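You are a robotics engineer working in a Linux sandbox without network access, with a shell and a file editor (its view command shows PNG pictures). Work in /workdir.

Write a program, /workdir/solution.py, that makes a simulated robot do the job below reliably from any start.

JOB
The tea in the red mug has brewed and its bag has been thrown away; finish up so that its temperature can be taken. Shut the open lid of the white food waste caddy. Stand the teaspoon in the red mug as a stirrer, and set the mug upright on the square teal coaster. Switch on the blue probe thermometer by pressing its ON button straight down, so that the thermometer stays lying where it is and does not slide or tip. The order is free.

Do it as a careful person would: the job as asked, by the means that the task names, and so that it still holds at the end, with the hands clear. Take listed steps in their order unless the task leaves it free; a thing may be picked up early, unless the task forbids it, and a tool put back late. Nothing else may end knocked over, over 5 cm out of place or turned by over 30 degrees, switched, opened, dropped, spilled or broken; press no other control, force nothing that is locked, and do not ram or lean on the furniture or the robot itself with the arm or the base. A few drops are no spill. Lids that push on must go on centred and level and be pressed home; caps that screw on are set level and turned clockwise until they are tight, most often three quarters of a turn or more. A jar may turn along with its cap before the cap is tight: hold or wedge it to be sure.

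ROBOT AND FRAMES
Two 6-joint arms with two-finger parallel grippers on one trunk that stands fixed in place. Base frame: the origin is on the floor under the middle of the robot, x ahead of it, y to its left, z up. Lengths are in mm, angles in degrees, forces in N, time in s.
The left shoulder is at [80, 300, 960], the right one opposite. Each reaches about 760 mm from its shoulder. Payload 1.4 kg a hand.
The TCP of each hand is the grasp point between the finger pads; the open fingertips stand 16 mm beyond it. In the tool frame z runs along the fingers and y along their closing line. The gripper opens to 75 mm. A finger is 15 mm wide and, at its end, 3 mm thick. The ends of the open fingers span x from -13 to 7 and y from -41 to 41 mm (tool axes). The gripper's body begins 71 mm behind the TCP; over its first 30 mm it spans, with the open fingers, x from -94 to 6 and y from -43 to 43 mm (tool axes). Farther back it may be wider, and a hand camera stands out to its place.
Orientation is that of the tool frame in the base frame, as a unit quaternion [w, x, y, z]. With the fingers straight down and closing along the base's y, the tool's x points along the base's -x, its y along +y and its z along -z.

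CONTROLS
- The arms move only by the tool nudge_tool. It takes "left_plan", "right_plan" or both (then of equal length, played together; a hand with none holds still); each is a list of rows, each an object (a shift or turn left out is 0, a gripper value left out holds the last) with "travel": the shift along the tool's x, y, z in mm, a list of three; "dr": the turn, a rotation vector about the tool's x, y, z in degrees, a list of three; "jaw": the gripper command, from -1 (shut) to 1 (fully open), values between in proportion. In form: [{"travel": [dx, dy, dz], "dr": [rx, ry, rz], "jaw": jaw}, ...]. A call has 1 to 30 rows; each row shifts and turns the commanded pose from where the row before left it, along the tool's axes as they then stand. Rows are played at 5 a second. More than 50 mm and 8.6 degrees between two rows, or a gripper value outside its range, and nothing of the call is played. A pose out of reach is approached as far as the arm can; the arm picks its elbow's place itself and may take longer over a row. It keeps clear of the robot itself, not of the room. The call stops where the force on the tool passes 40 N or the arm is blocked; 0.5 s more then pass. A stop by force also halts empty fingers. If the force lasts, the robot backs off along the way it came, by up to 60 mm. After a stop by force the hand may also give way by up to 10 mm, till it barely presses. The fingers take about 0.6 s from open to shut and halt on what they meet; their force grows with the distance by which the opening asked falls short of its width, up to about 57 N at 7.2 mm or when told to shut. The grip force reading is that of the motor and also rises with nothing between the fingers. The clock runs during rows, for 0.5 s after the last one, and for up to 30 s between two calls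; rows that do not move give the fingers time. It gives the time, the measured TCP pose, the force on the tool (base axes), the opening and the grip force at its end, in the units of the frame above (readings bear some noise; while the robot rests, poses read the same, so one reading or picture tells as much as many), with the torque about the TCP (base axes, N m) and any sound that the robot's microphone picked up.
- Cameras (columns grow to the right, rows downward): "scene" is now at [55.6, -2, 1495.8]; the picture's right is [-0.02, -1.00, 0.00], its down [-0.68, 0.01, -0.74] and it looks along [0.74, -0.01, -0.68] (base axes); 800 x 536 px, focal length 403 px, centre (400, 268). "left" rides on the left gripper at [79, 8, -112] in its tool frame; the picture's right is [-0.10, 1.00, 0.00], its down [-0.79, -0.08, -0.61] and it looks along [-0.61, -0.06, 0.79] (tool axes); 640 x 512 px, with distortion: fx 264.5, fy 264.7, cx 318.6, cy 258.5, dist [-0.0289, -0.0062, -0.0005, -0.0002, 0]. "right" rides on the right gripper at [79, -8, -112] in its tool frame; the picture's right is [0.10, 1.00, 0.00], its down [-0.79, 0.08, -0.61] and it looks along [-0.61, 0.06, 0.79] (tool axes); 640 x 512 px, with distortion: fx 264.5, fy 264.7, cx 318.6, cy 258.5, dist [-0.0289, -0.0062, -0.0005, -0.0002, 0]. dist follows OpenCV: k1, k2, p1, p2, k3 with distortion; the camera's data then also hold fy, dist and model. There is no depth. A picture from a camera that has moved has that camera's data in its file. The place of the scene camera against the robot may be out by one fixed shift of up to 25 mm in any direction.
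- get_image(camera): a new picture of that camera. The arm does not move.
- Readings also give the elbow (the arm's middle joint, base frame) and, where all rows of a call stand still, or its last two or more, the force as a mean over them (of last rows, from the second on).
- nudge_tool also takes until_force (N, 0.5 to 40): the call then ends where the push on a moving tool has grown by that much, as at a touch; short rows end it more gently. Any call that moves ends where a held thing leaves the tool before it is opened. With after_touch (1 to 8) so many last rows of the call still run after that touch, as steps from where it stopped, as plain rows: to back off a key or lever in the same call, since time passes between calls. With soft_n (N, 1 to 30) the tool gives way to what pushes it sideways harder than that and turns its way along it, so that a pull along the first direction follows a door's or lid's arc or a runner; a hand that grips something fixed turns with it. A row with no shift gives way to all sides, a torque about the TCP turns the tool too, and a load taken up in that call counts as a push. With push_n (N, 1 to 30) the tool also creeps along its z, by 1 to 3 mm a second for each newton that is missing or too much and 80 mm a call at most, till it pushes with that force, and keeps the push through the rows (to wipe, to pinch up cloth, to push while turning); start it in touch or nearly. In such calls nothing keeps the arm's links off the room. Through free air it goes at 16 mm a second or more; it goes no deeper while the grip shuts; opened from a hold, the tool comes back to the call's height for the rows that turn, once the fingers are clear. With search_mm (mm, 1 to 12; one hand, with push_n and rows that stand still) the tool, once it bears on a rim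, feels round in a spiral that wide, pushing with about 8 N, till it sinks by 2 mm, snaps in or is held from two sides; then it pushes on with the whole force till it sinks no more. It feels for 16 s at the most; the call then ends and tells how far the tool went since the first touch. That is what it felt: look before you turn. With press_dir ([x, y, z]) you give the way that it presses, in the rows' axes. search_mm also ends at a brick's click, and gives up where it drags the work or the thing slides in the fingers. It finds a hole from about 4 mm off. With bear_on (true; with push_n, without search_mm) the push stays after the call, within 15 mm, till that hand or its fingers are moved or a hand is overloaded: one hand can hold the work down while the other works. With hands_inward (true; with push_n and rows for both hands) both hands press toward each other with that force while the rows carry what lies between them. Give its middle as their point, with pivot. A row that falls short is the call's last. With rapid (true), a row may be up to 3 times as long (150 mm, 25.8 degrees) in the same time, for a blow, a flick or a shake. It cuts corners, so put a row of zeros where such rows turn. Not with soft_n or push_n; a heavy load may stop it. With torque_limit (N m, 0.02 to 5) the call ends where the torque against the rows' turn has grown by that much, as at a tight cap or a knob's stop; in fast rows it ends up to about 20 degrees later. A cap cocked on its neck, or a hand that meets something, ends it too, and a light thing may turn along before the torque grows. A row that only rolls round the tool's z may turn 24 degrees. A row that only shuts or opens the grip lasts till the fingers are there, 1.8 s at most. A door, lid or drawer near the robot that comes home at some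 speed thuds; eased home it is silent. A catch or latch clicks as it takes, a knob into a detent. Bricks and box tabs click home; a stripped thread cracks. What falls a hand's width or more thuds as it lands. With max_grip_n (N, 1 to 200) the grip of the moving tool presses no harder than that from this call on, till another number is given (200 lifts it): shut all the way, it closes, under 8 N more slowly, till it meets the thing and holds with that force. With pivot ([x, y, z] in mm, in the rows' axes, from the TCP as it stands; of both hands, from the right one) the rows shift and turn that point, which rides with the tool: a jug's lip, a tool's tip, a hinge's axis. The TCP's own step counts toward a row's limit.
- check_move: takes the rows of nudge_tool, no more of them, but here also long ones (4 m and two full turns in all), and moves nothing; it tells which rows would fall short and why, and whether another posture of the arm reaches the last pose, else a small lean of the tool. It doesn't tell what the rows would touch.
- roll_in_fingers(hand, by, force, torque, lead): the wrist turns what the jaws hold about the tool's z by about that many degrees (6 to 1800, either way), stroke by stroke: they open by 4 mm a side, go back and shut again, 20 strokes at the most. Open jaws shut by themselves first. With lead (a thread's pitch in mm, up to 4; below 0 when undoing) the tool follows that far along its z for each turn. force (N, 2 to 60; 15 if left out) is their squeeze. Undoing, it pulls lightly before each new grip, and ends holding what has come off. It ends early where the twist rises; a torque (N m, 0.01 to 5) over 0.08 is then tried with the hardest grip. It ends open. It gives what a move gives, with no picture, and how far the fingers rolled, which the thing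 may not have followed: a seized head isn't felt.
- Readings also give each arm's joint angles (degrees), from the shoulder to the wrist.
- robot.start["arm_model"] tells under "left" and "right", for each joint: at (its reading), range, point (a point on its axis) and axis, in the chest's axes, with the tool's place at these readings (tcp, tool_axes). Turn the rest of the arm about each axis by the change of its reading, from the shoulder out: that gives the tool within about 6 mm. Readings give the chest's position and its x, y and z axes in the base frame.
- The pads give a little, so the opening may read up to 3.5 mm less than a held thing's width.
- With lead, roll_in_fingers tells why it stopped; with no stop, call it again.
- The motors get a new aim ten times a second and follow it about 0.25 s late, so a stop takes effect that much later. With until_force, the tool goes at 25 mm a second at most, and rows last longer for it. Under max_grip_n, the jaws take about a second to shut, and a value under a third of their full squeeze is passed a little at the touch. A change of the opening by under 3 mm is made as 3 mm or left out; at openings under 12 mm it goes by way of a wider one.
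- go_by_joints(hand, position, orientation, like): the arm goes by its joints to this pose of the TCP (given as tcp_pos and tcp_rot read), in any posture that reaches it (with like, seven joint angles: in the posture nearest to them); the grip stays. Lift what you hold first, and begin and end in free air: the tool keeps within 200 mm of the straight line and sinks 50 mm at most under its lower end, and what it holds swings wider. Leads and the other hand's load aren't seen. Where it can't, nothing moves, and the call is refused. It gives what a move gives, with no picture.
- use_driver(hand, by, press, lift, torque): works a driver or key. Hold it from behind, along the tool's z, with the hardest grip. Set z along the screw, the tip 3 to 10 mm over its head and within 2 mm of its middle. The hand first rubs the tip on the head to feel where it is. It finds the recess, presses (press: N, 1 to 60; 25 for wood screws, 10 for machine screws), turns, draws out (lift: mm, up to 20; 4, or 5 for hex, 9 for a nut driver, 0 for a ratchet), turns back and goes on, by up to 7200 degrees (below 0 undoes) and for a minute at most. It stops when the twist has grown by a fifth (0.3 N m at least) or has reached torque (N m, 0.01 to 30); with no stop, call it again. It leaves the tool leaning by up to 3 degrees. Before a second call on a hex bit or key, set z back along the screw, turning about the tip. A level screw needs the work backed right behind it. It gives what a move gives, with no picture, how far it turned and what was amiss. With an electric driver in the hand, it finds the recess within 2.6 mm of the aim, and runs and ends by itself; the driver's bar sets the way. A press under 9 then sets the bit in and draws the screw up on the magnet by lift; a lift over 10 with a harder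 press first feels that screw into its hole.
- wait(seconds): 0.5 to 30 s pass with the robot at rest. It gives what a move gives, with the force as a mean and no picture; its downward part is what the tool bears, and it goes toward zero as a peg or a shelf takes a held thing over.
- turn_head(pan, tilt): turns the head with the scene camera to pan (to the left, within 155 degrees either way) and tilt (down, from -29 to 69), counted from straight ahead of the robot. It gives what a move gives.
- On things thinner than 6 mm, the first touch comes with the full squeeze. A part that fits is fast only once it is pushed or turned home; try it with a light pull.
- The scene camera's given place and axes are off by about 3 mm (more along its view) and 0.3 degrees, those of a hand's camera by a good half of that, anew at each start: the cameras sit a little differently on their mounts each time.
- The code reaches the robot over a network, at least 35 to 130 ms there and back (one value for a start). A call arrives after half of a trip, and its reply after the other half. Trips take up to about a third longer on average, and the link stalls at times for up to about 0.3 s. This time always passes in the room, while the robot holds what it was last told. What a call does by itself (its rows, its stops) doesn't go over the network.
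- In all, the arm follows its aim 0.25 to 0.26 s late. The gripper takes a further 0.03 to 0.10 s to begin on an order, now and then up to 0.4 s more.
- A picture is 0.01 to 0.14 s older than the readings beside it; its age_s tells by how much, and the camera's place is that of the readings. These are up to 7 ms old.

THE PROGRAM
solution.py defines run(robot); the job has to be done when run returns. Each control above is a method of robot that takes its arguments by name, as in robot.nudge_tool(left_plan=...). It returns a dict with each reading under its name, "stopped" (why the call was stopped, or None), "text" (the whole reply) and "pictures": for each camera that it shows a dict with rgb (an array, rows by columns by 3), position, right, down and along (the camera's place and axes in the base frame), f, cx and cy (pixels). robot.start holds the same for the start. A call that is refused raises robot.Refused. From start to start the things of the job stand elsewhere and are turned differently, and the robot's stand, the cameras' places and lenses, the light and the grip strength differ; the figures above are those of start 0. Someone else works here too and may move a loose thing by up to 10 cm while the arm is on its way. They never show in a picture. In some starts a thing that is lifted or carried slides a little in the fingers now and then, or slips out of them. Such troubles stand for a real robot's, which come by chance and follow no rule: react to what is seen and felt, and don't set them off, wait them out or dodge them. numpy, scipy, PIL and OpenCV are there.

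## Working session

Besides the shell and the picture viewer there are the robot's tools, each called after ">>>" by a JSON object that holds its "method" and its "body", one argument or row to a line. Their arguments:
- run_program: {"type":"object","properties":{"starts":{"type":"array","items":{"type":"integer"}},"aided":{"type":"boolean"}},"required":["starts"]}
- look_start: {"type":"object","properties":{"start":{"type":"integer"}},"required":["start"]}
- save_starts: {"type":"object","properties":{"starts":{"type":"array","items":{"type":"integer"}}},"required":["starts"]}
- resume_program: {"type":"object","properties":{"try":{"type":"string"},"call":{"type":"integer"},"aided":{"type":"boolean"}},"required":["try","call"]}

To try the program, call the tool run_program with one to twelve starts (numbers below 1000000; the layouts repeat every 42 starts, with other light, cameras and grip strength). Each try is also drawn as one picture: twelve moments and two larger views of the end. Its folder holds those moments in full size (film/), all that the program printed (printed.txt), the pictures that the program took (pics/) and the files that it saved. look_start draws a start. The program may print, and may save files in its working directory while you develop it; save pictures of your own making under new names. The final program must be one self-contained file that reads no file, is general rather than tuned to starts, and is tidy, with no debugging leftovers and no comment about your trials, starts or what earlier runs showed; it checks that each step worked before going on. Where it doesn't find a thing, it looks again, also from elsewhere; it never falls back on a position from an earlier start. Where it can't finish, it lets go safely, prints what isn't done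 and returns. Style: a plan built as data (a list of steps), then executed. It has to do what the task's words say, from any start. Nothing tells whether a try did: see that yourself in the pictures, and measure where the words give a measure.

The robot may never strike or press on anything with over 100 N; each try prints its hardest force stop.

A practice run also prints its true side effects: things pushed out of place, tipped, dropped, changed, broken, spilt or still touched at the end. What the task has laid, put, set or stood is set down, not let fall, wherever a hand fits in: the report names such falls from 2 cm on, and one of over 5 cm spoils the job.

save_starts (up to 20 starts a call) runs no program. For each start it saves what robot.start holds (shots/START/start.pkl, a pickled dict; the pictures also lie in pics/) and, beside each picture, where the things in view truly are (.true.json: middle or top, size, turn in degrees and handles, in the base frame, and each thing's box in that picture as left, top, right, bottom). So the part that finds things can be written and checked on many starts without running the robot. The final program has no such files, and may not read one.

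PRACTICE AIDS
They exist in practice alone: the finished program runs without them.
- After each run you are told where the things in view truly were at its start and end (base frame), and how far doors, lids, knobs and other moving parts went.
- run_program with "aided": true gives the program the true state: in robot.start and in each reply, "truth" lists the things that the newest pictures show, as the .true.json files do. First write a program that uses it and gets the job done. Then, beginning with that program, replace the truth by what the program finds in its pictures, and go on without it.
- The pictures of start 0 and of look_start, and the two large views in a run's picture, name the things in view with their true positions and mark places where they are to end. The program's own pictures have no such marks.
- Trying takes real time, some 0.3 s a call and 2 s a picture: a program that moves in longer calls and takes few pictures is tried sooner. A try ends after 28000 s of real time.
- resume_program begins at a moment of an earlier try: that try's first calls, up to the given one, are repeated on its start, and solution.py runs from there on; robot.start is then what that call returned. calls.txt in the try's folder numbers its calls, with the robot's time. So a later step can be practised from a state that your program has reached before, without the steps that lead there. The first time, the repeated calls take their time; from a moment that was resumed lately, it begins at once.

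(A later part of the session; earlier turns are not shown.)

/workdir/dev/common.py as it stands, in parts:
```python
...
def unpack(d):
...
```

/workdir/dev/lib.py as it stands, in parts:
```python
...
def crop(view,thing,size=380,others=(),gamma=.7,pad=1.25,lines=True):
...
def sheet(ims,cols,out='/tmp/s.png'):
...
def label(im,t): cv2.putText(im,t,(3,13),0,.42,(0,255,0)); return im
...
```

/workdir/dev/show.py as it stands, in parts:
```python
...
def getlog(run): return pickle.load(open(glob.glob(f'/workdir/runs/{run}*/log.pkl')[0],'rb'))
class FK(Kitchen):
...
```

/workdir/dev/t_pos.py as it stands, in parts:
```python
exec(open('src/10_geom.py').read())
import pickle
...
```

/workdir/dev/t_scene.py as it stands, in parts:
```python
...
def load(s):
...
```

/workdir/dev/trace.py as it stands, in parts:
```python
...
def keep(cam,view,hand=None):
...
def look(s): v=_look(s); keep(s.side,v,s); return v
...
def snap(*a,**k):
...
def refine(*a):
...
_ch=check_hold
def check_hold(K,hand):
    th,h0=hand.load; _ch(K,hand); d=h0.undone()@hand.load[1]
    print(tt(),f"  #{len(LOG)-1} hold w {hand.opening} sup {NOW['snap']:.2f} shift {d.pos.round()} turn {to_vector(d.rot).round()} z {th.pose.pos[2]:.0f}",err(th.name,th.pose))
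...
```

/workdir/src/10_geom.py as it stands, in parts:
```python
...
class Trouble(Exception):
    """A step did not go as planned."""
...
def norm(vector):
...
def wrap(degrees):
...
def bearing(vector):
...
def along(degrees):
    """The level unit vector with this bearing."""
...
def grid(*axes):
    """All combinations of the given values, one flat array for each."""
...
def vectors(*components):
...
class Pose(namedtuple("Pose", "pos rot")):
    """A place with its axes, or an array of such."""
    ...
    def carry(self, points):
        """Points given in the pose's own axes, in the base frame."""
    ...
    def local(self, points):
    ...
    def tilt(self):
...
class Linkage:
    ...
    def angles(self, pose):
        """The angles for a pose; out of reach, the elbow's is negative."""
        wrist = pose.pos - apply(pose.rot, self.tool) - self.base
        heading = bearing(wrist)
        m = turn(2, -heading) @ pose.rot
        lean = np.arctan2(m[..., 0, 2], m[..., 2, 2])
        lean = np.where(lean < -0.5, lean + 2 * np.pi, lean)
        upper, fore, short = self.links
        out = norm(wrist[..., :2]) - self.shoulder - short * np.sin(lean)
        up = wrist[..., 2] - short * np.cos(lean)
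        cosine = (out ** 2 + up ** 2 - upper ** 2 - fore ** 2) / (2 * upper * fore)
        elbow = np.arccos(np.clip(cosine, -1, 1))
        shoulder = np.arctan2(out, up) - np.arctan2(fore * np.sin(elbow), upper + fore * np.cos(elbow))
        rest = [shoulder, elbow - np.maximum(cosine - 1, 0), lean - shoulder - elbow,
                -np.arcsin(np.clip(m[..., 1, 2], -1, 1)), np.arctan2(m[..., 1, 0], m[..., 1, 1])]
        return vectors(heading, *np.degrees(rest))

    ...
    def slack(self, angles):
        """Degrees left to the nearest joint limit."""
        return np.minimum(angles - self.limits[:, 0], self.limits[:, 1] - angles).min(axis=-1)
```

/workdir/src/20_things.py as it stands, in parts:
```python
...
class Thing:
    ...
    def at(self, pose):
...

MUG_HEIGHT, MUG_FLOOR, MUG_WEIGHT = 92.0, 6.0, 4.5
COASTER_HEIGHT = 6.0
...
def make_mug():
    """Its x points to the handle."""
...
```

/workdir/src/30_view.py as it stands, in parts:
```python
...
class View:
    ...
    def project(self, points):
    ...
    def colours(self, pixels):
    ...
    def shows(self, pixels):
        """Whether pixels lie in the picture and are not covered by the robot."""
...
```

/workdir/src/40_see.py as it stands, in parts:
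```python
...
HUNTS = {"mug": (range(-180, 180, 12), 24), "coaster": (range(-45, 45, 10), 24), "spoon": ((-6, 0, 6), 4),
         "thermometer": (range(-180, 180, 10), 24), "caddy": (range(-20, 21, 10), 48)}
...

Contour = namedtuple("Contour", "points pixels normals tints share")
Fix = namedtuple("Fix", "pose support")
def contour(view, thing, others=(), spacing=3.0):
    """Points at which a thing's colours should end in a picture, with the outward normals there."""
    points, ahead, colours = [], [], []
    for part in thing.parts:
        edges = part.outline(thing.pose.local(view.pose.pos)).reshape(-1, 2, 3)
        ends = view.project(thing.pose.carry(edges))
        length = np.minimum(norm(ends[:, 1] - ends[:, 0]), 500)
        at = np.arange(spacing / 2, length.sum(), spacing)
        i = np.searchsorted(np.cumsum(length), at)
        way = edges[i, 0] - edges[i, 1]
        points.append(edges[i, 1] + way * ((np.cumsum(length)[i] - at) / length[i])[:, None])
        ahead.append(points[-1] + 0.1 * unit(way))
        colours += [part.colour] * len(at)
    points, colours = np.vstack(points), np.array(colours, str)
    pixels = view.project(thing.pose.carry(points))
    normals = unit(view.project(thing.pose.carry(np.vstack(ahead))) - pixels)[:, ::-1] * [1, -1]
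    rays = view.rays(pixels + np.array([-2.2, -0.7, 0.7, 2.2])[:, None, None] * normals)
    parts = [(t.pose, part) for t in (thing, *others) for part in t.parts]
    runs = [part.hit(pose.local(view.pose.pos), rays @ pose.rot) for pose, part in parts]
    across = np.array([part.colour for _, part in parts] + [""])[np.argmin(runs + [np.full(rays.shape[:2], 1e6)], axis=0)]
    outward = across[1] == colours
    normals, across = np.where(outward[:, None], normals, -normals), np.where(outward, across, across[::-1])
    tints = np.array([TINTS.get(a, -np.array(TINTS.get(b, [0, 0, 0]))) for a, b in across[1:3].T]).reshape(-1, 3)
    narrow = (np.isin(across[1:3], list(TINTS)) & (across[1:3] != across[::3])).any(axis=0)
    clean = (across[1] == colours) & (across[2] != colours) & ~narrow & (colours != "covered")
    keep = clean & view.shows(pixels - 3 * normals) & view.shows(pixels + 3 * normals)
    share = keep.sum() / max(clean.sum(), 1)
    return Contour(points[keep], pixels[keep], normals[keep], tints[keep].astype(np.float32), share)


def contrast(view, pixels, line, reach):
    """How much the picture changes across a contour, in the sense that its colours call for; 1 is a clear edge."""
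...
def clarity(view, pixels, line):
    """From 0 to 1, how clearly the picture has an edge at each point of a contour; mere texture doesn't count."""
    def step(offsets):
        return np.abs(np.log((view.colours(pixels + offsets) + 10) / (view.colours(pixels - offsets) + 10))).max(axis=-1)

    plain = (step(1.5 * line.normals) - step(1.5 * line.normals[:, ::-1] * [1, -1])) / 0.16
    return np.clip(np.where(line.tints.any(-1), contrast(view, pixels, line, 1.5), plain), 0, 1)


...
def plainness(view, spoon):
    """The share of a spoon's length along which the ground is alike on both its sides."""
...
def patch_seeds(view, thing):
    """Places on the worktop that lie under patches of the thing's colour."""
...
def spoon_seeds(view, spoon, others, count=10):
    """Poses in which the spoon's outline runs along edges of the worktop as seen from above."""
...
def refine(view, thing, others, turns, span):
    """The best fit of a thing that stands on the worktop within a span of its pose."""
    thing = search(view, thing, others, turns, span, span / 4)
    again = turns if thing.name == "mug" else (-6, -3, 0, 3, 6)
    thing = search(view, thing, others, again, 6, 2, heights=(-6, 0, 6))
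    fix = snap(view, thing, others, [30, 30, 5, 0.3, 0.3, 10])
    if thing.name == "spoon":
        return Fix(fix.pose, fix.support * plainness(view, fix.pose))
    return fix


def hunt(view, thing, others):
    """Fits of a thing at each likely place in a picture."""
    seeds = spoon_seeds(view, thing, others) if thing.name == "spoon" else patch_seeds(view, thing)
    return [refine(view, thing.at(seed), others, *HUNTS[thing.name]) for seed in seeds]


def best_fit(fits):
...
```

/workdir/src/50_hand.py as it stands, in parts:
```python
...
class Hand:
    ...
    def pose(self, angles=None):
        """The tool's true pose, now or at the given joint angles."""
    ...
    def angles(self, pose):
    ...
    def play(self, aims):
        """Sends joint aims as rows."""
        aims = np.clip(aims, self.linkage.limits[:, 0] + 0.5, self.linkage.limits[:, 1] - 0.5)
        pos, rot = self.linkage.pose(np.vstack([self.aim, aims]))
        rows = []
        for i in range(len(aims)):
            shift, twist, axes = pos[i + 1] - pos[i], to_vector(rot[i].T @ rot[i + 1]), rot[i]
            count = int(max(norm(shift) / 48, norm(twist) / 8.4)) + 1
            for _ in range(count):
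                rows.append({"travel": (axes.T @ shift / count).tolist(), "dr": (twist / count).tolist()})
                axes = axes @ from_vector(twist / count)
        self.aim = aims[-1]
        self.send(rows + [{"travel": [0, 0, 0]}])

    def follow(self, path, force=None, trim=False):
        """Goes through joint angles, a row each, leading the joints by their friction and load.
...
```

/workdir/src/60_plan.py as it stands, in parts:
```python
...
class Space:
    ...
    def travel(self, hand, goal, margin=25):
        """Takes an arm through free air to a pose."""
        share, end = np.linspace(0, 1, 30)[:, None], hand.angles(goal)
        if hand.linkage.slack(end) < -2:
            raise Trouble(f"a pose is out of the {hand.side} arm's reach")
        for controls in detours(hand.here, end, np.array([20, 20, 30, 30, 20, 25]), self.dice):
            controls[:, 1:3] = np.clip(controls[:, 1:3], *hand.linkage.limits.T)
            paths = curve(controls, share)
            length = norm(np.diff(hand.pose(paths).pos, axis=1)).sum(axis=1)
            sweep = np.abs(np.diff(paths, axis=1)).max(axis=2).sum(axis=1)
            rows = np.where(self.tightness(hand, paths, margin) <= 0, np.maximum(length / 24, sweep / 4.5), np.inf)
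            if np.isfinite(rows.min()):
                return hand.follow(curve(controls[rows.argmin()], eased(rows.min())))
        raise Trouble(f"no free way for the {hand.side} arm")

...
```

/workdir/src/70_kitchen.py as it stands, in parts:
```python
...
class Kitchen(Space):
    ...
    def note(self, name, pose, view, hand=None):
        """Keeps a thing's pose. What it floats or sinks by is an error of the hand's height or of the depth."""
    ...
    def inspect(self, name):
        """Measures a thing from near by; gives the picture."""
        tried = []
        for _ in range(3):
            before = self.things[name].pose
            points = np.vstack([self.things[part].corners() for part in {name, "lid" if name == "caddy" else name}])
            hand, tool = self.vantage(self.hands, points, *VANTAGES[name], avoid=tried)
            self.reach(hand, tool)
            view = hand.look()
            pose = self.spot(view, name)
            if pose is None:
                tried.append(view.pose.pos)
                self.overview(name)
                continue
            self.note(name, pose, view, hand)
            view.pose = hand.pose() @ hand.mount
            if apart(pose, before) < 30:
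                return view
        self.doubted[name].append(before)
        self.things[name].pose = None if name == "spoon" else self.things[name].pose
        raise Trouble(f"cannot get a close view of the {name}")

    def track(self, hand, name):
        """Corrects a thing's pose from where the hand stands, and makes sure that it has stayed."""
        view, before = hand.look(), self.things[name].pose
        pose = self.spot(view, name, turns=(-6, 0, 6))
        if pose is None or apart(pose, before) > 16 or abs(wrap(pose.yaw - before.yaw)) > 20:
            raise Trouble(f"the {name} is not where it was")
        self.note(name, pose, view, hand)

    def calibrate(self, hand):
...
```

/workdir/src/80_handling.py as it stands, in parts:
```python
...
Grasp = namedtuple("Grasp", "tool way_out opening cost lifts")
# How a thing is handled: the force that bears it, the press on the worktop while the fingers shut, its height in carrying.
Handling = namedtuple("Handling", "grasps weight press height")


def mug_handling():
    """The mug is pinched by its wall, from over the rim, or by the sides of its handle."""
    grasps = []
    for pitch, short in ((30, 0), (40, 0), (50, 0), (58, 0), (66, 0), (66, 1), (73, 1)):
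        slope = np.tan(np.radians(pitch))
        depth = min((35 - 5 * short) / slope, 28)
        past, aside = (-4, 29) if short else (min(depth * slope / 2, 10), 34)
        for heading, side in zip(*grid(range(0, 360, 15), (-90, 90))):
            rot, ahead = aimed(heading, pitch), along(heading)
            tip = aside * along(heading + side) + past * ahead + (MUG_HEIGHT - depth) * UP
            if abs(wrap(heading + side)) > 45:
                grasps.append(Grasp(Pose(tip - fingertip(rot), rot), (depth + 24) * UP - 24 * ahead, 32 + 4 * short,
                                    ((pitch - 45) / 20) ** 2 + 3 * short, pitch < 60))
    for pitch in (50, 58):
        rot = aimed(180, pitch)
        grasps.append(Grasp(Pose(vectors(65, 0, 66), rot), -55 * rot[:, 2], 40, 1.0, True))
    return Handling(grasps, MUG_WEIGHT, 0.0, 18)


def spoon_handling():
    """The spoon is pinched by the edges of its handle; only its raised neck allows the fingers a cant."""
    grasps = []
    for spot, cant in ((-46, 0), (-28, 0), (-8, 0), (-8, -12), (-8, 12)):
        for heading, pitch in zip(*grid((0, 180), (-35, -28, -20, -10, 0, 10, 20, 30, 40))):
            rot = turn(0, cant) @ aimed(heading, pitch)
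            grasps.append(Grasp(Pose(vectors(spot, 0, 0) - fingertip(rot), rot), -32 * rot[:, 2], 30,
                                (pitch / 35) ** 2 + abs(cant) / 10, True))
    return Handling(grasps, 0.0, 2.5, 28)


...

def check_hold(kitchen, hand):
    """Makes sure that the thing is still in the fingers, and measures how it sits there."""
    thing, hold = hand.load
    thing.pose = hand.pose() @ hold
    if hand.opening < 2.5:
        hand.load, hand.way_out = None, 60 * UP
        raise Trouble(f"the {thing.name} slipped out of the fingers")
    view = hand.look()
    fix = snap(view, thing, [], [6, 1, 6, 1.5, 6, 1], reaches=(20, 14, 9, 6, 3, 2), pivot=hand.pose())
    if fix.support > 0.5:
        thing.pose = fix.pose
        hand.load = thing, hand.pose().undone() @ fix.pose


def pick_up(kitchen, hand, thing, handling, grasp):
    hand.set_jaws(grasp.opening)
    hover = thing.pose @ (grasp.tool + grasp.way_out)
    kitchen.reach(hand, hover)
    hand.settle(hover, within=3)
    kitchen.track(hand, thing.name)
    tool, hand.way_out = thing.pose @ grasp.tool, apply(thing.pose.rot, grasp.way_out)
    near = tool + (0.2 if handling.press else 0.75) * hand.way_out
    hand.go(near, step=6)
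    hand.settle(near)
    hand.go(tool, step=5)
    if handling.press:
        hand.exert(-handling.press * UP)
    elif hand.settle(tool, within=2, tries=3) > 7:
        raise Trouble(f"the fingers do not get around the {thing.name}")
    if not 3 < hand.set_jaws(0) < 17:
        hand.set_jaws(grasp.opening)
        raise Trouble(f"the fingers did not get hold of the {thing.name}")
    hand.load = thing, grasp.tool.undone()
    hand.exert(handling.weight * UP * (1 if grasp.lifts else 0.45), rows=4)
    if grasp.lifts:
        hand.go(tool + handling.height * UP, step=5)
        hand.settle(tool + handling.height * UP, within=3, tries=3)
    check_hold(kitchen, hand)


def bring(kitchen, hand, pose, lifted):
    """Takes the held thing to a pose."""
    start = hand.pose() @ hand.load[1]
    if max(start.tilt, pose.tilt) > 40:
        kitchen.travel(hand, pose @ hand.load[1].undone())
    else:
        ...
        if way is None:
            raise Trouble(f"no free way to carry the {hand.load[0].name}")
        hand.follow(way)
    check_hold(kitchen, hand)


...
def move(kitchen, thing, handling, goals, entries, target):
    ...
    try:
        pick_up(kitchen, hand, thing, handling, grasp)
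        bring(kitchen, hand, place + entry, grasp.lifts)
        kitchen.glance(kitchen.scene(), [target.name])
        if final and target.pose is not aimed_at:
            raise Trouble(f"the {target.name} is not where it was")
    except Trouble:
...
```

```bash
cd /workdir && cat > dev/t_hold.py <<'E'
exec(open('/workdir/dev/show.py').read().split("if __name__")[0])
ims=[]
for run,idx in (('013_start3',(23,24,29)),('013_start19',(31,38,39)),('012_start8',(33,34))):
    L=getlog(run)
    for i in idx:
        e=L[i]; v=unpack(e['view']); K=FK(e); th=K.things['mug']
        f=snap(v,th,[],[6,1,6,1.5,6,1],reaches=(20,14,9,6,3,2),pivot=Pose(*e['tool']))
        print(run,i,'%.2f'%f.support,(f.pose.pos-th.pose.pos),'true',(f.pose.pos-[e['T']['mug'][0],e['T']['mug'][1],e['T']['mug'][3]]),wrap(f.pose.yaw-e['T']['mug'][2]).round())
        im=(255*(v.rgb[...,::-1]/255.)**.75).astype(np.uint8); im[v.clear==0]//=2
        line=contour(v,th.at(f.pose),[])
        for p,c in zip(line.pixels,clarity(v,line.pixels,line)): cv2.circle(im,tuple((p*16).astype(int)),30,(0,int(255*c),int(255*(1-c*c))),-1,cv2.LINE_AA,4)
        ims.append(label(im[32:,80:560].copy(),f'{run} {i} {f.support:.2f}'))
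sheet(ims,4)
E
python3 dev/t_hold.py
```

```text
013_start3 23 0.41 [5.  2.2 1.2] true [ 4.3 -2.1  5.2] 4.0
013_start3 24 0.46 [ 7.2 -1.2  1.1] true [ 5.4 -7.2  5.5] 1.0
013_start3 29 0.44 [ 7.2 -1.7  1.6] true [ 4.5 -6.2  6.6] 3.0
013_start19 31 0.42 [ -5.8 -11.1   1.8] true [ 9.4 -6.3  3.6] 8.0
013_start19 38 0.44 [-2.6 -1.9  0.2] true [-1.7 -4.2  5.3] 3.0
013_start19 39 0.38 [-2.8 -0.6 -0.5] true [-0.3 -5.9  4.4] 1.0
012_start8 33 0.72 [ 7.1 -5.3 -0.8] true [0.7 1.7 5.4] 9.0
012_start8 34 0.75 [2.8 0.8 0.5] true [5.2 2.8 5. ] 12.0
```

View /tmp/s.png

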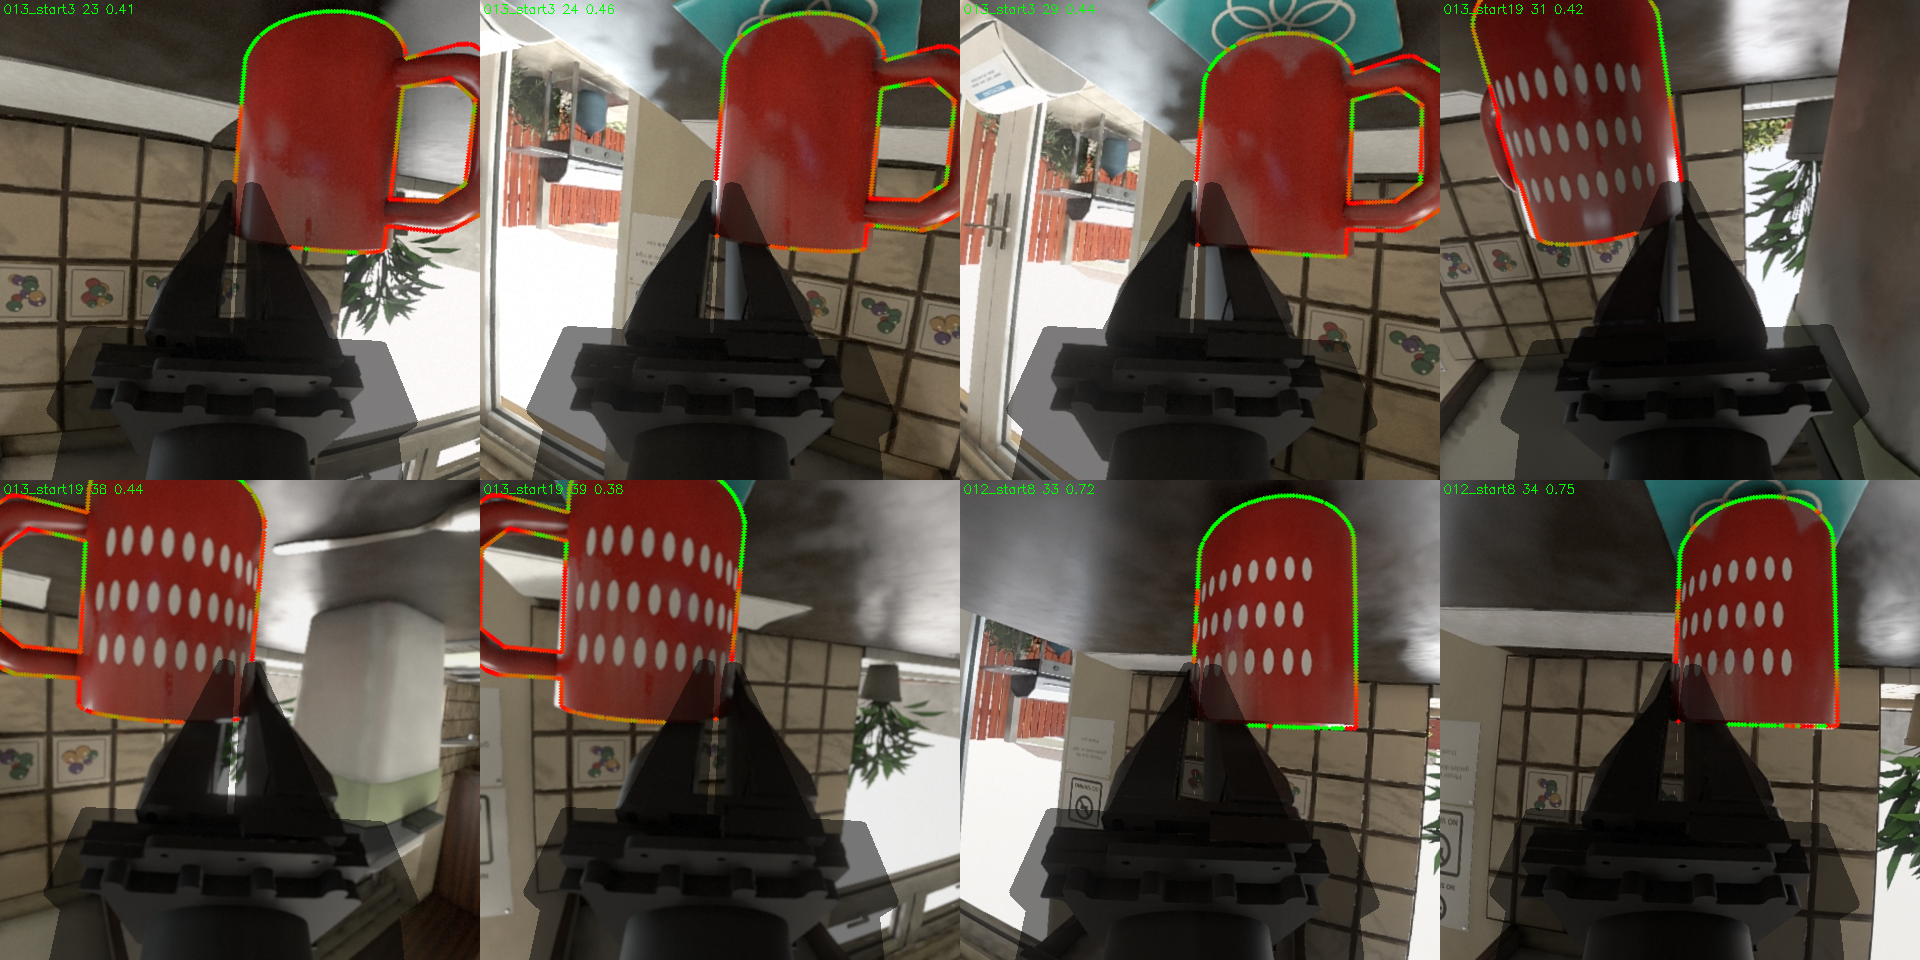

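```bash
cd /workdir && python3 - <<'E'
import re
p='src/40_see.py'; s=open(p).read()
s=s.replace('''Contour = namedtuple("Contour", "points pixels normals tints share")''','''Contour = namedtuple("Contour", "points pixels normals tints leeway share")''')
s=s.replace('''    share = keep.sum() / max(clean.sum(), 1)
    return Contour(points[keep], pixels[keep], normals[keep], tints[keep].astype(np.float32), share)
''','''    leeway = np.maximum(1.5, 1.8 * view.focal[0] / norm(thing.pose.carry(points) - view.pose.pos))[:, None]
    return Contour(points[keep], pixels[keep], normals[keep], tints[keep].astype(np.float32), leeway[keep],
                   keep.sum() / max(clean.sum(), 1))
''')
s=s.replace('''    plain = (step(1.5 * line.normals) - step(1.5 * line.normals[:, ::-1] * [1, -1])) / 0.16
    return np.clip(np.where(line.tints.any(-1), contrast(view, pixels, line, 1.5), plain), 0, 1)
''','''    plain = (step(line.leeway * line.normals) - step(line.leeway * line.normals[:, ::-1] * [1, -1])) / 0.16
    glossy = np.minimum(plain, contrast(view, pixels, line, 2.5 * line.leeway))
    return np.clip(np.where(line.tints.any(-1), np.maximum(contrast(view, pixels, line, line.leeway), glossy), plain), 0, 1)
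''')
open(p,'w').write(s)
p='dev/t_hold.py'; s=open(p).read()
s=s.replace("[6,1,6,1.5,6,1],reaches=(20,14,9,6,3,2),pivot=Pose(*e['tool'])","[6,6,5,4,4,10],reaches=(20,14,9,6,3,2),pivot=Pose(e['tool'][0],th.pose.rot)").replace(",wrap(f.pose.yaw-e['T']['mug'][2]).round())",",wrap(f.pose.yaw-e['T']['mug'][2]).round(),f.pose.tilt.round(1),e['T']['mug'][4])")
open(p,'w').write(s)
E
python3 dev/t_hold.py; python3 dev/t_scene.py 'range(0,32,2)' mug,caddy,coaster,thermometer,spoon
```

```text
013_start3 23 0.86 [6.1 2.3 0.3] true [ 5.4 -2.   4.3] -1.0 1.2 2
013_start3 24 0.86 [ 6.6 -1.6  0.2] true [ 4.8 -7.6  4.6] -2.0 3.3 3
013_start3 29 0.87 [ 7.5 -2.6  0.1] true [ 4.8 -7.1  5.1] -2.0 3.1 3
013_start19 31 0.74 [ -6.9 -10.2   1.2] true [ 8.3 -5.4  2.9] 0.0 0.5 0
013_start19 38 0.79 [-2.6 -1.8  0.6] true [-1.7 -4.1  5.6] 4.0 1.6 1
013_start19 39 0.74 [-2.8 -0.6 -0.4] true [-0.4 -5.9  4.5] 2.0 2.0 2
012_start8 33 0.90 [ 6.1 -5.5 -0.4] true [-0.3  1.5  5.8] 5.0 2.9 2
012_start8 34 0.85 [2.5 0.7 0.1] true [5.  2.7 4.5] 11.0 1.6 0
 0 |mug  11, 10,  -1 0.91/0.00 |cad  15, 11,   0 0.91/0.43 |coa  10, 11,   0 1.00/0.00 |the  12,  9,  -0 0.91/0.00 |spo  10, 10,   0 0.86/0.45  -1
 2 |mug  20,-17,  -1 0.83/0.00 |cad  21,-17,   0 0.92/0.40 |coa  20,-20,  -0 1.00/0.00 |the  19,-18,  -0 0.85/0.00 |spo  19,-17,   1 0.76/0.52  15
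 4 |mug   8, 15,  -1 0.92/0.00 |cad   4, 16,   0 0.89/0.34 |coa   4, 12,  -0 1.00/0.00 |the   5, 11,  -1 0.84/0.00 |spo   7, 14,   0 0.89/0.55  -1
 6 |mug  12, -7,   1 0.90/0.00 |cad  14, -7,   0 0.90/0.37 |coa  16, -9,   0 1.00/0.00 |the  15, -9,  -0 0.88/0.00 |spo  15, -7,   1 0.92/0.61  3
 8 |mug -19,  3,   1 0.84/0.00 |cad -18,  3,   0 0.90/0.42 |coa -16,  3,   0 1.00/0.00 |the none|spo -18,  3,   1 0.97/0.23  -29
10 |mug  -0,-15,  -0 0.90/0.00 |cad  -1,-13,  -0 0.92/0.37 |coa   9,-21,  -0 1.00/0.00 |the  -4,-15,  -0 0.70/0.00 |spo   6,-14,  -1 0.89/0.43  -9
12 |mug   3,-20,  -1 0.91/0.00 |cad  -0,-19,  -0 0.92/0.33 |coa   1,-21,  -0 0.99/0.00 |the  -5,-19,  -1 0.88/0.00 |spo   4,-20,   0 0.92/0.45  -11
14 |mug  -3,  3,  -1 0.94/0.00 |cad  -9,  3,   0 0.92/0.40 |coa -11,  4,   0 1.00/0.00 |the -11,  3,   0 0.97/0.00 |spo  -8,  4,   0 0.89/0.55  -23
16 |mug  27,-10,   4 0.92/0.00 |cad  17,-11,   0 0.92/0.41 |coa  23,-16,  -0 1.00/0.00 |the  22,-13,  -0 0.83/0.00 |spo  18,-12,   1 0.91/0.61  15
18 |mug -14,-17,  -0 0.84/0.00 |cad  -9,-17,   0 0.90/0.31 |coa -10,-19,  -0 1.00/0.00 |the  -6,-20,  -1 0.97/0.00 |spo -15,-16,  -1 0.97/0.29  -21
20 |mug  22, -1,  -1 0.88/0.00 |cad  24, -0,  -0 0.95/0.39 |coa  23, -2,  -0 1.00/0.00 |the  22, -1,  -1 0.97/0.00 |spo  22, -1,   1 0.85/0.59  19
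22 |mug  -5, 12,  -4 0.76/0.00 |cad -12, 11,  -0 0.93/0.36 |coa -18, 10,   0 1.00/0.27 |the -17, 10,   0 1.00/0.37 |spo  -8, 10,  -0 0.68/0.19  -17
24 |mug -13,  6,  -0 0.88/0.00 |cad -12,  6,   0 0.92/0.38 |coa  -8,  3,  -1 1.00/0.00 |the  -7,  1,   1 0.92/0.00 |spo -11,  6,  -0 0.95/0.36  -21
26 |mug  17, -1,  -2 0.94/0.00 |cad  16, -1,   0 0.92/0.36 |coa  16, -2,   0 1.00/0.00 |the  16, -2,-177 0.74/0.00 |spo  14, -1,   1 0.95/0.69  3
28 |mug  17, -8,  -1 0.85/0.00 |cad  16, -7,  -0 0.89/0.52 |coa  18, -9,   1 1.00/0.00 |the  13, -8,  -1 0.98/0.00 |spo   9,-11,   1 0.87/0.71  9
30 |mug  24,  3, -46 0.84/0.00 |cad  18,  2,  -0 0.89/0.42 |coa  14,  2,  -1 1.00/0.00 |the  19,  2,  -1 0.86/0.00 |spo  17,  3,  -1 0.93/0.60  13
```

```bash
cd /workdir && cat > /tmp/a.py <<'E'
exec(open('/workdir/dev/show.py').read().split("if __name__")[0])
ims=[]
for run,idx in (('013_start3',(33,34)),('013_start19',(44,63,64)),('012_start8',(37,61,62))):
    L=getlog(run)
    for i in idx:
        e=L[i]; v=unpack(e['view']); K=FK(e); th=K.things['mug']
        f=refine(v,th,[],(0,),16)
        ims.append(label(crop(v,th.at(f.pose),400,lines=False,pad=1.3),f'{run} {i} {f.support:.2f}'))
sheet(ims,4)
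E
python3 /tmp/a.py; ls runs/013_start19 runs/013_start19/film; tail -5 runs/013_start19/calls.txt | cut -c1-300
```

```text
runs/013_start19:
calls.txt
film
film.png
log.pkl
pics
printed.txt
solution.py

runs/013_start19/film:
00_0s.png
01_30s.png
02_49s.png
03_86s.png
04_118s.png
05_171s.png
06_221s.png
07_282s.png
08_353s.png
09_394s.png
10_439s.png
11_489s.png
244 480.0 s nudge_tool
245 481.2 s nudge_tool
246 482.6 s nudge_tool
247 484.1 s nudge_tool
248 488.7 s nudge_tool
```

View /tmp/s.png

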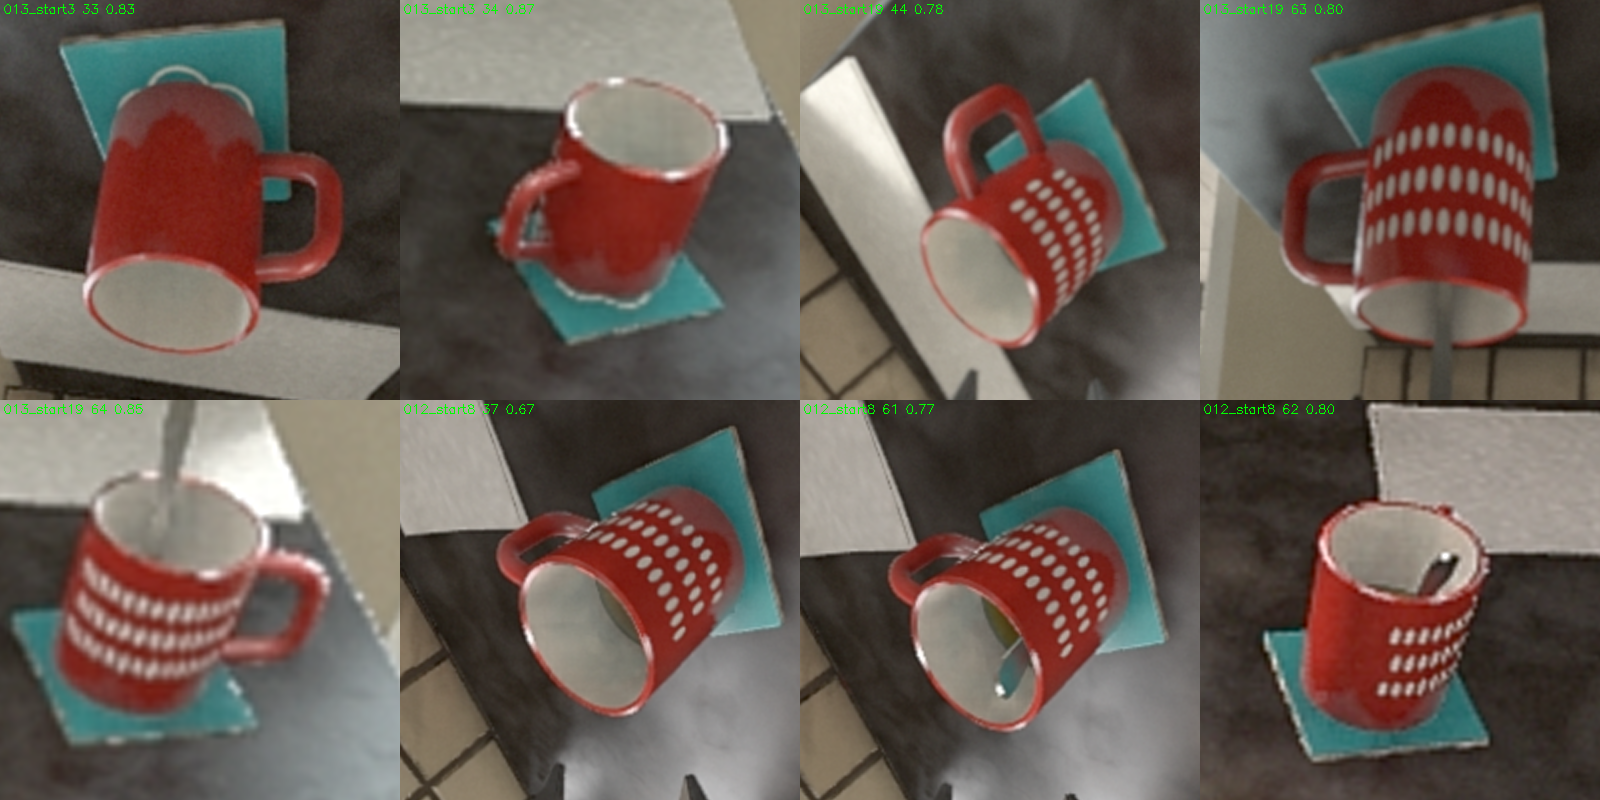

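```bash
cd /workdir && cat >> src/40_see.py <<'E'


def stirrer_area(view, mug):
    """Square millimetres of a mug's pale inner wall, above the tea, that something dark stands before."""
    spots = vectors(*grid(*[np.arange(-30, 31.0)] * 2, [MUG_HEIGHT]))
    sight = spots - mug.local(view.pose.pos)
    at_tea = spots + sight * (TEA_LEVEL - MUG_HEIGHT) / sight[:, 2:]
    pixels = view.project(mug.carry(spots[(norm(spots[:, :2]) < 30) & (norm(at_tea[:, :2]) > 39)]))
    light = view.colours(pixels[view.shows(pixels)]).sum(axis=-1)
    return (light < 0.72 * np.median(light)).sum() if len(light) else 0
E
sed -i 's/^MUG_HEIGHT, MUG_FLOOR, MUG_WEIGHT = 92.0, 6.0, 4.5/MUG_HEIGHT, MUG_FLOOR, TEA_LEVEL, MUG_WEIGHT = 92.0, 6.0, 52.0, 4.5/' src/20_things.py
cat > /tmp/a.py <<'E'
exec(open('/workdir/dev/show.py').read().split("if __name__")[0])
for run in ('013_start3','013_start19','012_start8'):
    L=getlog(run); o=''
    for i,e in enumerate(L):
        if i<13 or not (e['cam']=='scene' or (e['why']=='inspect' and e['name']=='mug')) or e['load']: continue
        v=unpack(e['view']); K=FK(e); th=K.things['mug']
        f=refine(v,th,[],(0,),16)
        if f.support>.6: o+=f" {i}{e['cam'][0]}:{stirrer_area(v,f.pose)}"
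    print(run,o)
E
python3 /tmp/a.py
```

```text
013_start3  15s:0 17s:0 19s:0 21r:0 25s:0 26s:0 27r:0 31s:0 32s:0 33r:0 34s:0 39s:0 40s:0 45s:0 46s:0 49s:0 52s:0 55s:0 58s:0 61s:0 64s:0 66s:0
013_start19  15s:0 17s:0 19s:0 21l:0 23s:0 25l:0 27s:0 29l:0 33s:0 34s:0 36r:0 40s:0 41s:0 42r:0 43s:0 44r:0 45s:0 50s:0 51s:0 56s:0 57s:0 62s:0 63r:580 64s:0
012_start8  15s:0 18s:0 21s:0 24s:0 27s:0 29s:0 31r:0 35s:0 36s:0 37r:0 38s:0 41s:0 44s:0 46s:0 49s:0 52s:0 55s:0 60s:64 61r:84 62s:187
```

View /workdir/runs/013_start19/film/11_489s.png

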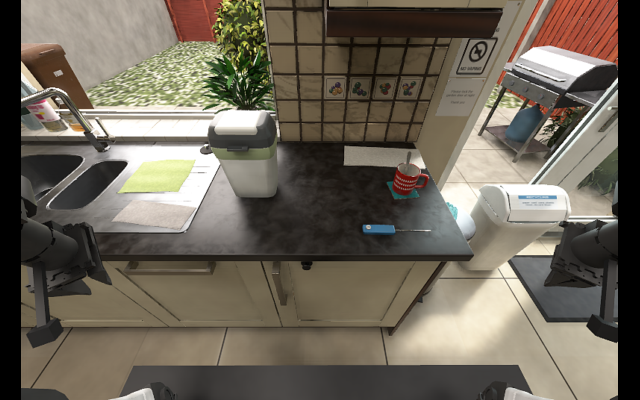

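```bash
cd /workdir && sed -i 's/return (light < 0.72 \* np.median(light)).sum() if len(light) else 0/return (np.abs(light \/ np.median(light) - 1) > 0.17).sum() if len(light) else 0/' src/40_see.py && python3 /tmp/a.py; cat > /tmp/b.py <<'E'
exec(open('/workdir/dev/t_scene.py').read().split("if __name__")[0])
o=''
for s in range(32):
    v,T=load(s); f=best_fit(hunt(v,make_mug(),[])); o+=f' {stirrer_area(v,f.pose)}'
print(o)
E
python3 /tmp/b.py; grep -l . runs/0*/log.pkl | head -20
```

```text
013_start3  15s:6 17s:6 19s:0 21r:0 25s:0 26s:0 27r:0 31s:0 32s:0 33r:0 34s:0 39s:0 40s:0 45s:0 46s:0 49s:0 52s:0 55s:0 58s:0 61s:0 64s:0 66s:0
013_start19  15s:10 17s:0 19s:15 21l:166 23s:5 25l:224 27s:5 29l:323 33s:47 34s:0 36r:0 40s:0 41s:0 42r:0 43s:0 44r:20 45s:0 50s:0 51s:0 56s:0 57s:0 62s:0 63r:1251 64s:98
012_start8  15s:176 18s:188 21s:185 24s:184 27s:182 29s:184 31r:41 35s:0 36s:260 37r:104 38s:266 41s:271 44s:260 46s:265 49s:248 52s:275 55s:283 60s:115 61r:165 62s:464
 28 2 73 0 334 14 1 80 190 52 4 27 0 0 22 0 28 0 35 1 1 3 0 0 65 64 0 149 224 31 12 41
runs/003_start0/log.pkl
runs/004_start0/log.pkl
runs/004_start3/log.pkl
runs/004_start4/log.pkl
runs/006_start2/log.pkl
runs/006_start6/log.pkl
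runs/008_start5/log.pkl
runs/009_start14/log.pkl
runs/009_start2/log.pkl
runs/011_start17/log.pkl
runs/011_start19/log.pkl
runs/011_start22/log.pkl
runs/011_start30/log.pkl
runs/011_start7/log.pkl
runs/012_start8/log.pkl
runs/013_start19/log.pkl
runs/013_start3/log.pkl
```

```bash
cd /workdir && python3 - <<'E'
p='src/40_see.py'; s=open(p).read()
s=s[:s.index("def stirrer_area")]+'''def stirrer_area(view, mug):
    """Square millimetres of a mug's mouth in which a dark bar stands before the pale wall above the tea."""
    eye = mug.local(view.pose.pos)
    aside = np.array([-9, 0, 9])[:, None, None] * along(bearing(eye) + 90)
    spots = vectors(*grid(*[np.arange(-30, 31.0)] * 2, [MUG_HEIGHT])) + aside
    at_tea = spots + (spots - eye) * (TEA_LEVEL - MUG_HEIGHT) / (MUG_HEIGHT - eye[2])
    pixels = view.project(mug.carry(spots))
    on_wall = ((norm(spots[..., :2]) < 33) & (norm(at_tea[..., :2]) > 38) & view.shows(pixels)).all(axis=0)
    left, middle, right = view.colours(pixels).sum(axis=-1)
    return (on_wall & (middle < 0.87 * np.minimum(left, right))).sum()
'''
open(p,'w').write(s)
E
python3 /tmp/a.py; python3 /tmp/b.py
```

```text
013_start3  15s:0 17s:0 19s:0 21r:0 25s:0 26s:0 27r:0 31s:0 32s:0 33r:0 34s:0 39s:0 40s:0 45s:0 46s:0 49s:0 52s:0 55s:0 58s:0 61s:0 64s:0 66s:0
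013_start19  15s:0 17s:0 19s:0 21l:0 23s:0 25l:0 27s:0 29l:0 33s:0 34s:0 36r:0 40s:0 41s:0 42r:0 43s:0 44r:0 45s:0 50s:0 51s:0 56s:0 57s:0 62s:0 63r:348 64s:0
012_start8  15s:0 18s:0 21s:0 24s:0 27s:0 29s:0 31r:0 35s:2 36s:0 37r:0 38s:0 41s:0 44s:0 46s:0 49s:0 52s:0 55s:0 60s:87 61r:37 62s:76
 0 0 0 0 0 0 0 0 0 0 0 0 0 0 0 0 0 0 0 0 0 0 0 0 0 0 0 0 0 0 0 0
```

```bash
cd /workdir && sed -i 's/middle < 0.87 \* np/middle < 0.9 * np/' src/40_see.py && python3 /tmp/a.py; python3 /tmp/b.py; python3 - <<'E'
import pickle
st=pickle.load(open('/workdir/shots/0/start.pkl','rb'))
print(st['arm_model']['left']['at'],st['arm_model']['left']['range'])
E
grep -h "as far as" -r runs/*/printed.txt | head -5
```

```text
013_start3  15s:0 17s:0 19s:0 21r:30 25s:0 26s:0 27r:0 31s:0 32s:0 33r:0 34s:0 39s:0 40s:0 45s:0 46s:0 49s:0 52s:0 55s:0 58s:0 61s:0 64s:0 66s:0
013_start19  15s:0 17s:0 19s:0 21l:0 23s:0 25l:0 27s:0 29l:0 33s:0 34s:0 36r:0 40s:0 41s:0 42r:0 43s:0 44r:0 45s:0 50s:0 51s:0 56s:0 57s:0 62s:0 63r:404 64s:14
012_start8  15s:0 18s:0 21s:0 24s:0 27s:0 29s:0 31r:0 35s:25 36s:0 37r:0 38s:0 41s:0 44s:0 46s:0 49s:0 52s:0 55s:0 60s:97 61r:55 62s:80
 0 0 0 0 0 0 0 0 0 0 0 0 0 0 0 0 0 0 0 0 0 0 0 0 0 0 0 0 0 0 0 0
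[-0.22, 7.91, 0.0, 118.26, 53.47, 90.33, -0.2] [[-148.0, 173.0], [-88.0, 118.0], [0.0, 0.0], [2.0, 175.0], [-88.0, 88.0], [2.0, 178.0], [-118.0, 118.0]]
[('right hand out of reach, approached as far as the arm can', 'row 2 (row 2: the arm is stretched; short by 44.0 mm and 0.0 degrees)'), ("right joints allow a turn about the tool's z of", [110.0, -120.0])] None
[('right hand out of reach, approached as far as the arm can', 'row 1 (row 1: the arm is stretched; short by 19.0 mm and 0.0 degrees)'), ("right joints allow a turn about the tool's z of", [20.0, -30.0])] None
```

```bash
cd /workdir && sed -i 's/middle < 0.9 \* np/middle < 0.87 * np/' src/40_see.py && python3 - <<'E'
def sub(p,*pairs):
    s=open(p).read()
    for a,b in zip(pairs[::2],pairs[1::2]):
        assert s.count(a)==1,(p,a,s.count(a))
        s=s.replace(a,b)
    open(p,'w').write(s)
open('/workdir/dev/sub.py','w').write('''def sub(p,*pairs):
    s=open('/workdir/'+p).read()
    for a,b in zip(pairs[::2],pairs[1::2]):
        assert s.count(a)==1,(p,a,s.count(a))
        s=s.replace(a,b)
    open('/workdir/'+p,'w').write(s)
''')
sub('src/10_geom.py',
'''        elbow = np.arccos(np.clip(cosine, -1, 1))
''','''        elbow = np.arccos(np.clip(cosine, -1, 1)) - np.sqrt(2 * np.maximum(cosine - 1, 0))
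''',
'''        rest = [shoulder, elbow - np.maximum(cosine - 1, 0), lean - shoulder - elbow,''',
'''        rest = [shoulder, elbow, lean - shoulder - elbow,''',
'''        """Degrees left to the nearest joint limit."""
        return np.minimum(angles - self.limits[:, 0], self.limits[:, 1] - angles).min(axis=-1)
''','''        """Degrees left to the nearest joint limit; two millimetres of reach count as a degree."""
        below, bend = angles - self.limits[:, 0], np.radians(angles[..., 2])
        below[..., 2] = 33 * bend * np.abs(bend) - 1
        return np.minimum(below, self.limits[:, 1] - angles).min(axis=-1)

    def within_limits(self, angles):
        """The nearest angles that the arm can take; a stretched arm keeps pointing the same way."""
        low, high = self.limits.T + [[0.5], [-0.5]]
        return np.clip(angles + np.maximum(low[2] - angles[..., [2]], 0) * [0, -0.5, 1, -0.5, 0, 0], low, high)
''')
sub('src/50_hand.py',
'''        aims = np.clip(aims, self.linkage.limits[:, 0] + 0.5, self.linkage.limits[:, 1] - 0.5)
''','''        aims = self.linkage.within_limits(aims)
''')
sub('src/60_plan.py',
'''            controls[:, 1:3] = np.clip(controls[:, 1:3], *hand.linkage.limits.T)
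''','''            controls[:, 1:3] = hand.linkage.within_limits(controls[:, 1:3])
''')
sub('src/40_see.py',
'''    fix = snap(view, thing, others, [30, 30, 5, 0.3, 0.3, 10])
    if thing.name == "spoon":
        return Fix(fix.pose, fix.support * plainness(view, fix.pose))
    return fix
''','''    return snap(view, thing, others, [30, 30, 5, 0.3, 0.3, 10])
''',
'''    seeds = spoon_seeds(view, thing, others) if thing.name == "spoon" else patch_seeds(view, thing)
    return [refine(view, thing.at(seed), others, *HUNTS[thing.name]) for seed in seeds]
''','''    seeds = spoon_seeds(view, thing, others) if thing.name == "spoon" else patch_seeds(view, thing)
    fits = [refine(view, thing.at(seed), others, *HUNTS[thing.name]) for seed in seeds]
    return [Fix(pose, support * (plainness(view, pose) if thing.name == "spoon" else 1)) for pose, support in fits]
''')
sub('src/70_kitchen.py',
'''            raise Trouble(f"the {name} is not where it was")
        self.note(name, pose, view, hand)
''','''            raise Trouble(f"the {name} is not where it was")
        self.note(name, Pose(pose.pos, before.rot) if name == "mug" else pose, view, hand)
''')
sub('src/80_handling.py',
'''# How a thing is handled: the force that bears it, the press on the worktop while the fingers shut, its height in carrying.
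Handling = namedtuple("Handling", "grasps weight press height")
''','''# How a thing is handled: the force that bears it, the press on the worktop while the fingers shut,
# its height in carrying, and how far it may shift and turn in the fingers.
Handling = namedtuple("Handling", "grasps weight press height play")
''',
"Handling(grasps, MUG_WEIGHT, 0.0, 18)","Handling(grasps, MUG_WEIGHT, 0.0, 18, [6, 6, 5, 4, 4, 10])",
"Handling(grasps, 0.0, 2.5, 28)","Handling(grasps, 0.0, 2.5, 28, [6, 1, 4, 2, 6, 2])",
"def check_hold(kitchen, hand):","def check_hold(hand, handling):",
'''    view = hand.look()
    fix = snap(view, thing, [], [6, 1, 6, 1.5, 6, 1], reaches=(20, 14, 9, 6, 3, 2), pivot=hand.pose())
''','''    fix = snap(hand.look(), thing, [], handling.play, (20, 14, 9, 6, 3, 2), Pose(hand.pose().pos, thing.pose.rot))
''',
'''tries=3)
    check_hold(kitchen, hand)
''','''tries=3)
    check_hold(hand, handling)
''',
'''        hand.follow(way)
    check_hold(kitchen, hand)
''','''        hand.follow(way)
''',
'''        bring(kitchen, hand, place + entry, grasp.lifts)
''','''        bring(kitchen, hand, place + entry, grasp.lifts)
        check_hold(hand, handling)
''')
sub('dev/trace.py',
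'''def check_hold(K,hand):
    th,h0=hand.load; _ch(K,hand);''','''def check_hold(hand,H):
    th,h0=hand.load; _ch(hand,H);''')
E
python3 dev/t_plan.py '[3,4,6,7,17,18,19,21,22,29]'
```

```text
 3 | R(-19,p58)>p58 | L(-47,p10)>420,210,80 L(-4,p20)>460,90,100 R(-46,p20)>p70 2s
 4 | L(65,p58 handle)>605,-90,120 R(-34,p50)>p50 | R(-42,p20)>p86 3s
 6 | R(17,p66 drag)>655,-30,-20 R(19,p58)>p58 | L(-45,p10)>p92 2s
 7 | L(65,p58 handle)>605,30,140 R(-33,p58)>p58 | R(-6,p16)>470,-210,80 R(-48,p0)>p82 2s
17 | R(-29,p58)>p58 | L(-47,p10)>420,210,80 L(-4,p20)>460,90,100 R(-46,p20)>p78 1s
18 | R(-11,p58)>p58 | L(-47,p10)>420,210,80 L(-4,p20)>460,90,100 R(-46,p20)>p70 1s
19 | L(1,p73 drag short)>655,-30,-60 R(-33,p58)>p58 | L(-4,p40)>470,30,80 R(-50,p40)>605,-150,-40 R(-46,p20)>p78 2s
21 | R(4,p50)>p50 | L(-47,p10)>420,210,80 L(-4,p20)>460,90,100 R(-46,p20)>p70 1s
22 | L(-29,p66 drag)>555,210,160 L(-25,p58)>655,30,-140 R(65,p58 handle)>p58 | L(-4,p40)>470,90,80 R(-50,p40)>470,-210,80 R(-48,p0)>p90 4s
29 | R(-33,p66 drag)>655,-90,-20 R(-29,p58)>p58 | L(-9,p16)>510,30,60 R(-47,p30)>555,-150,80 R(-46,p20)>p78 3s
```

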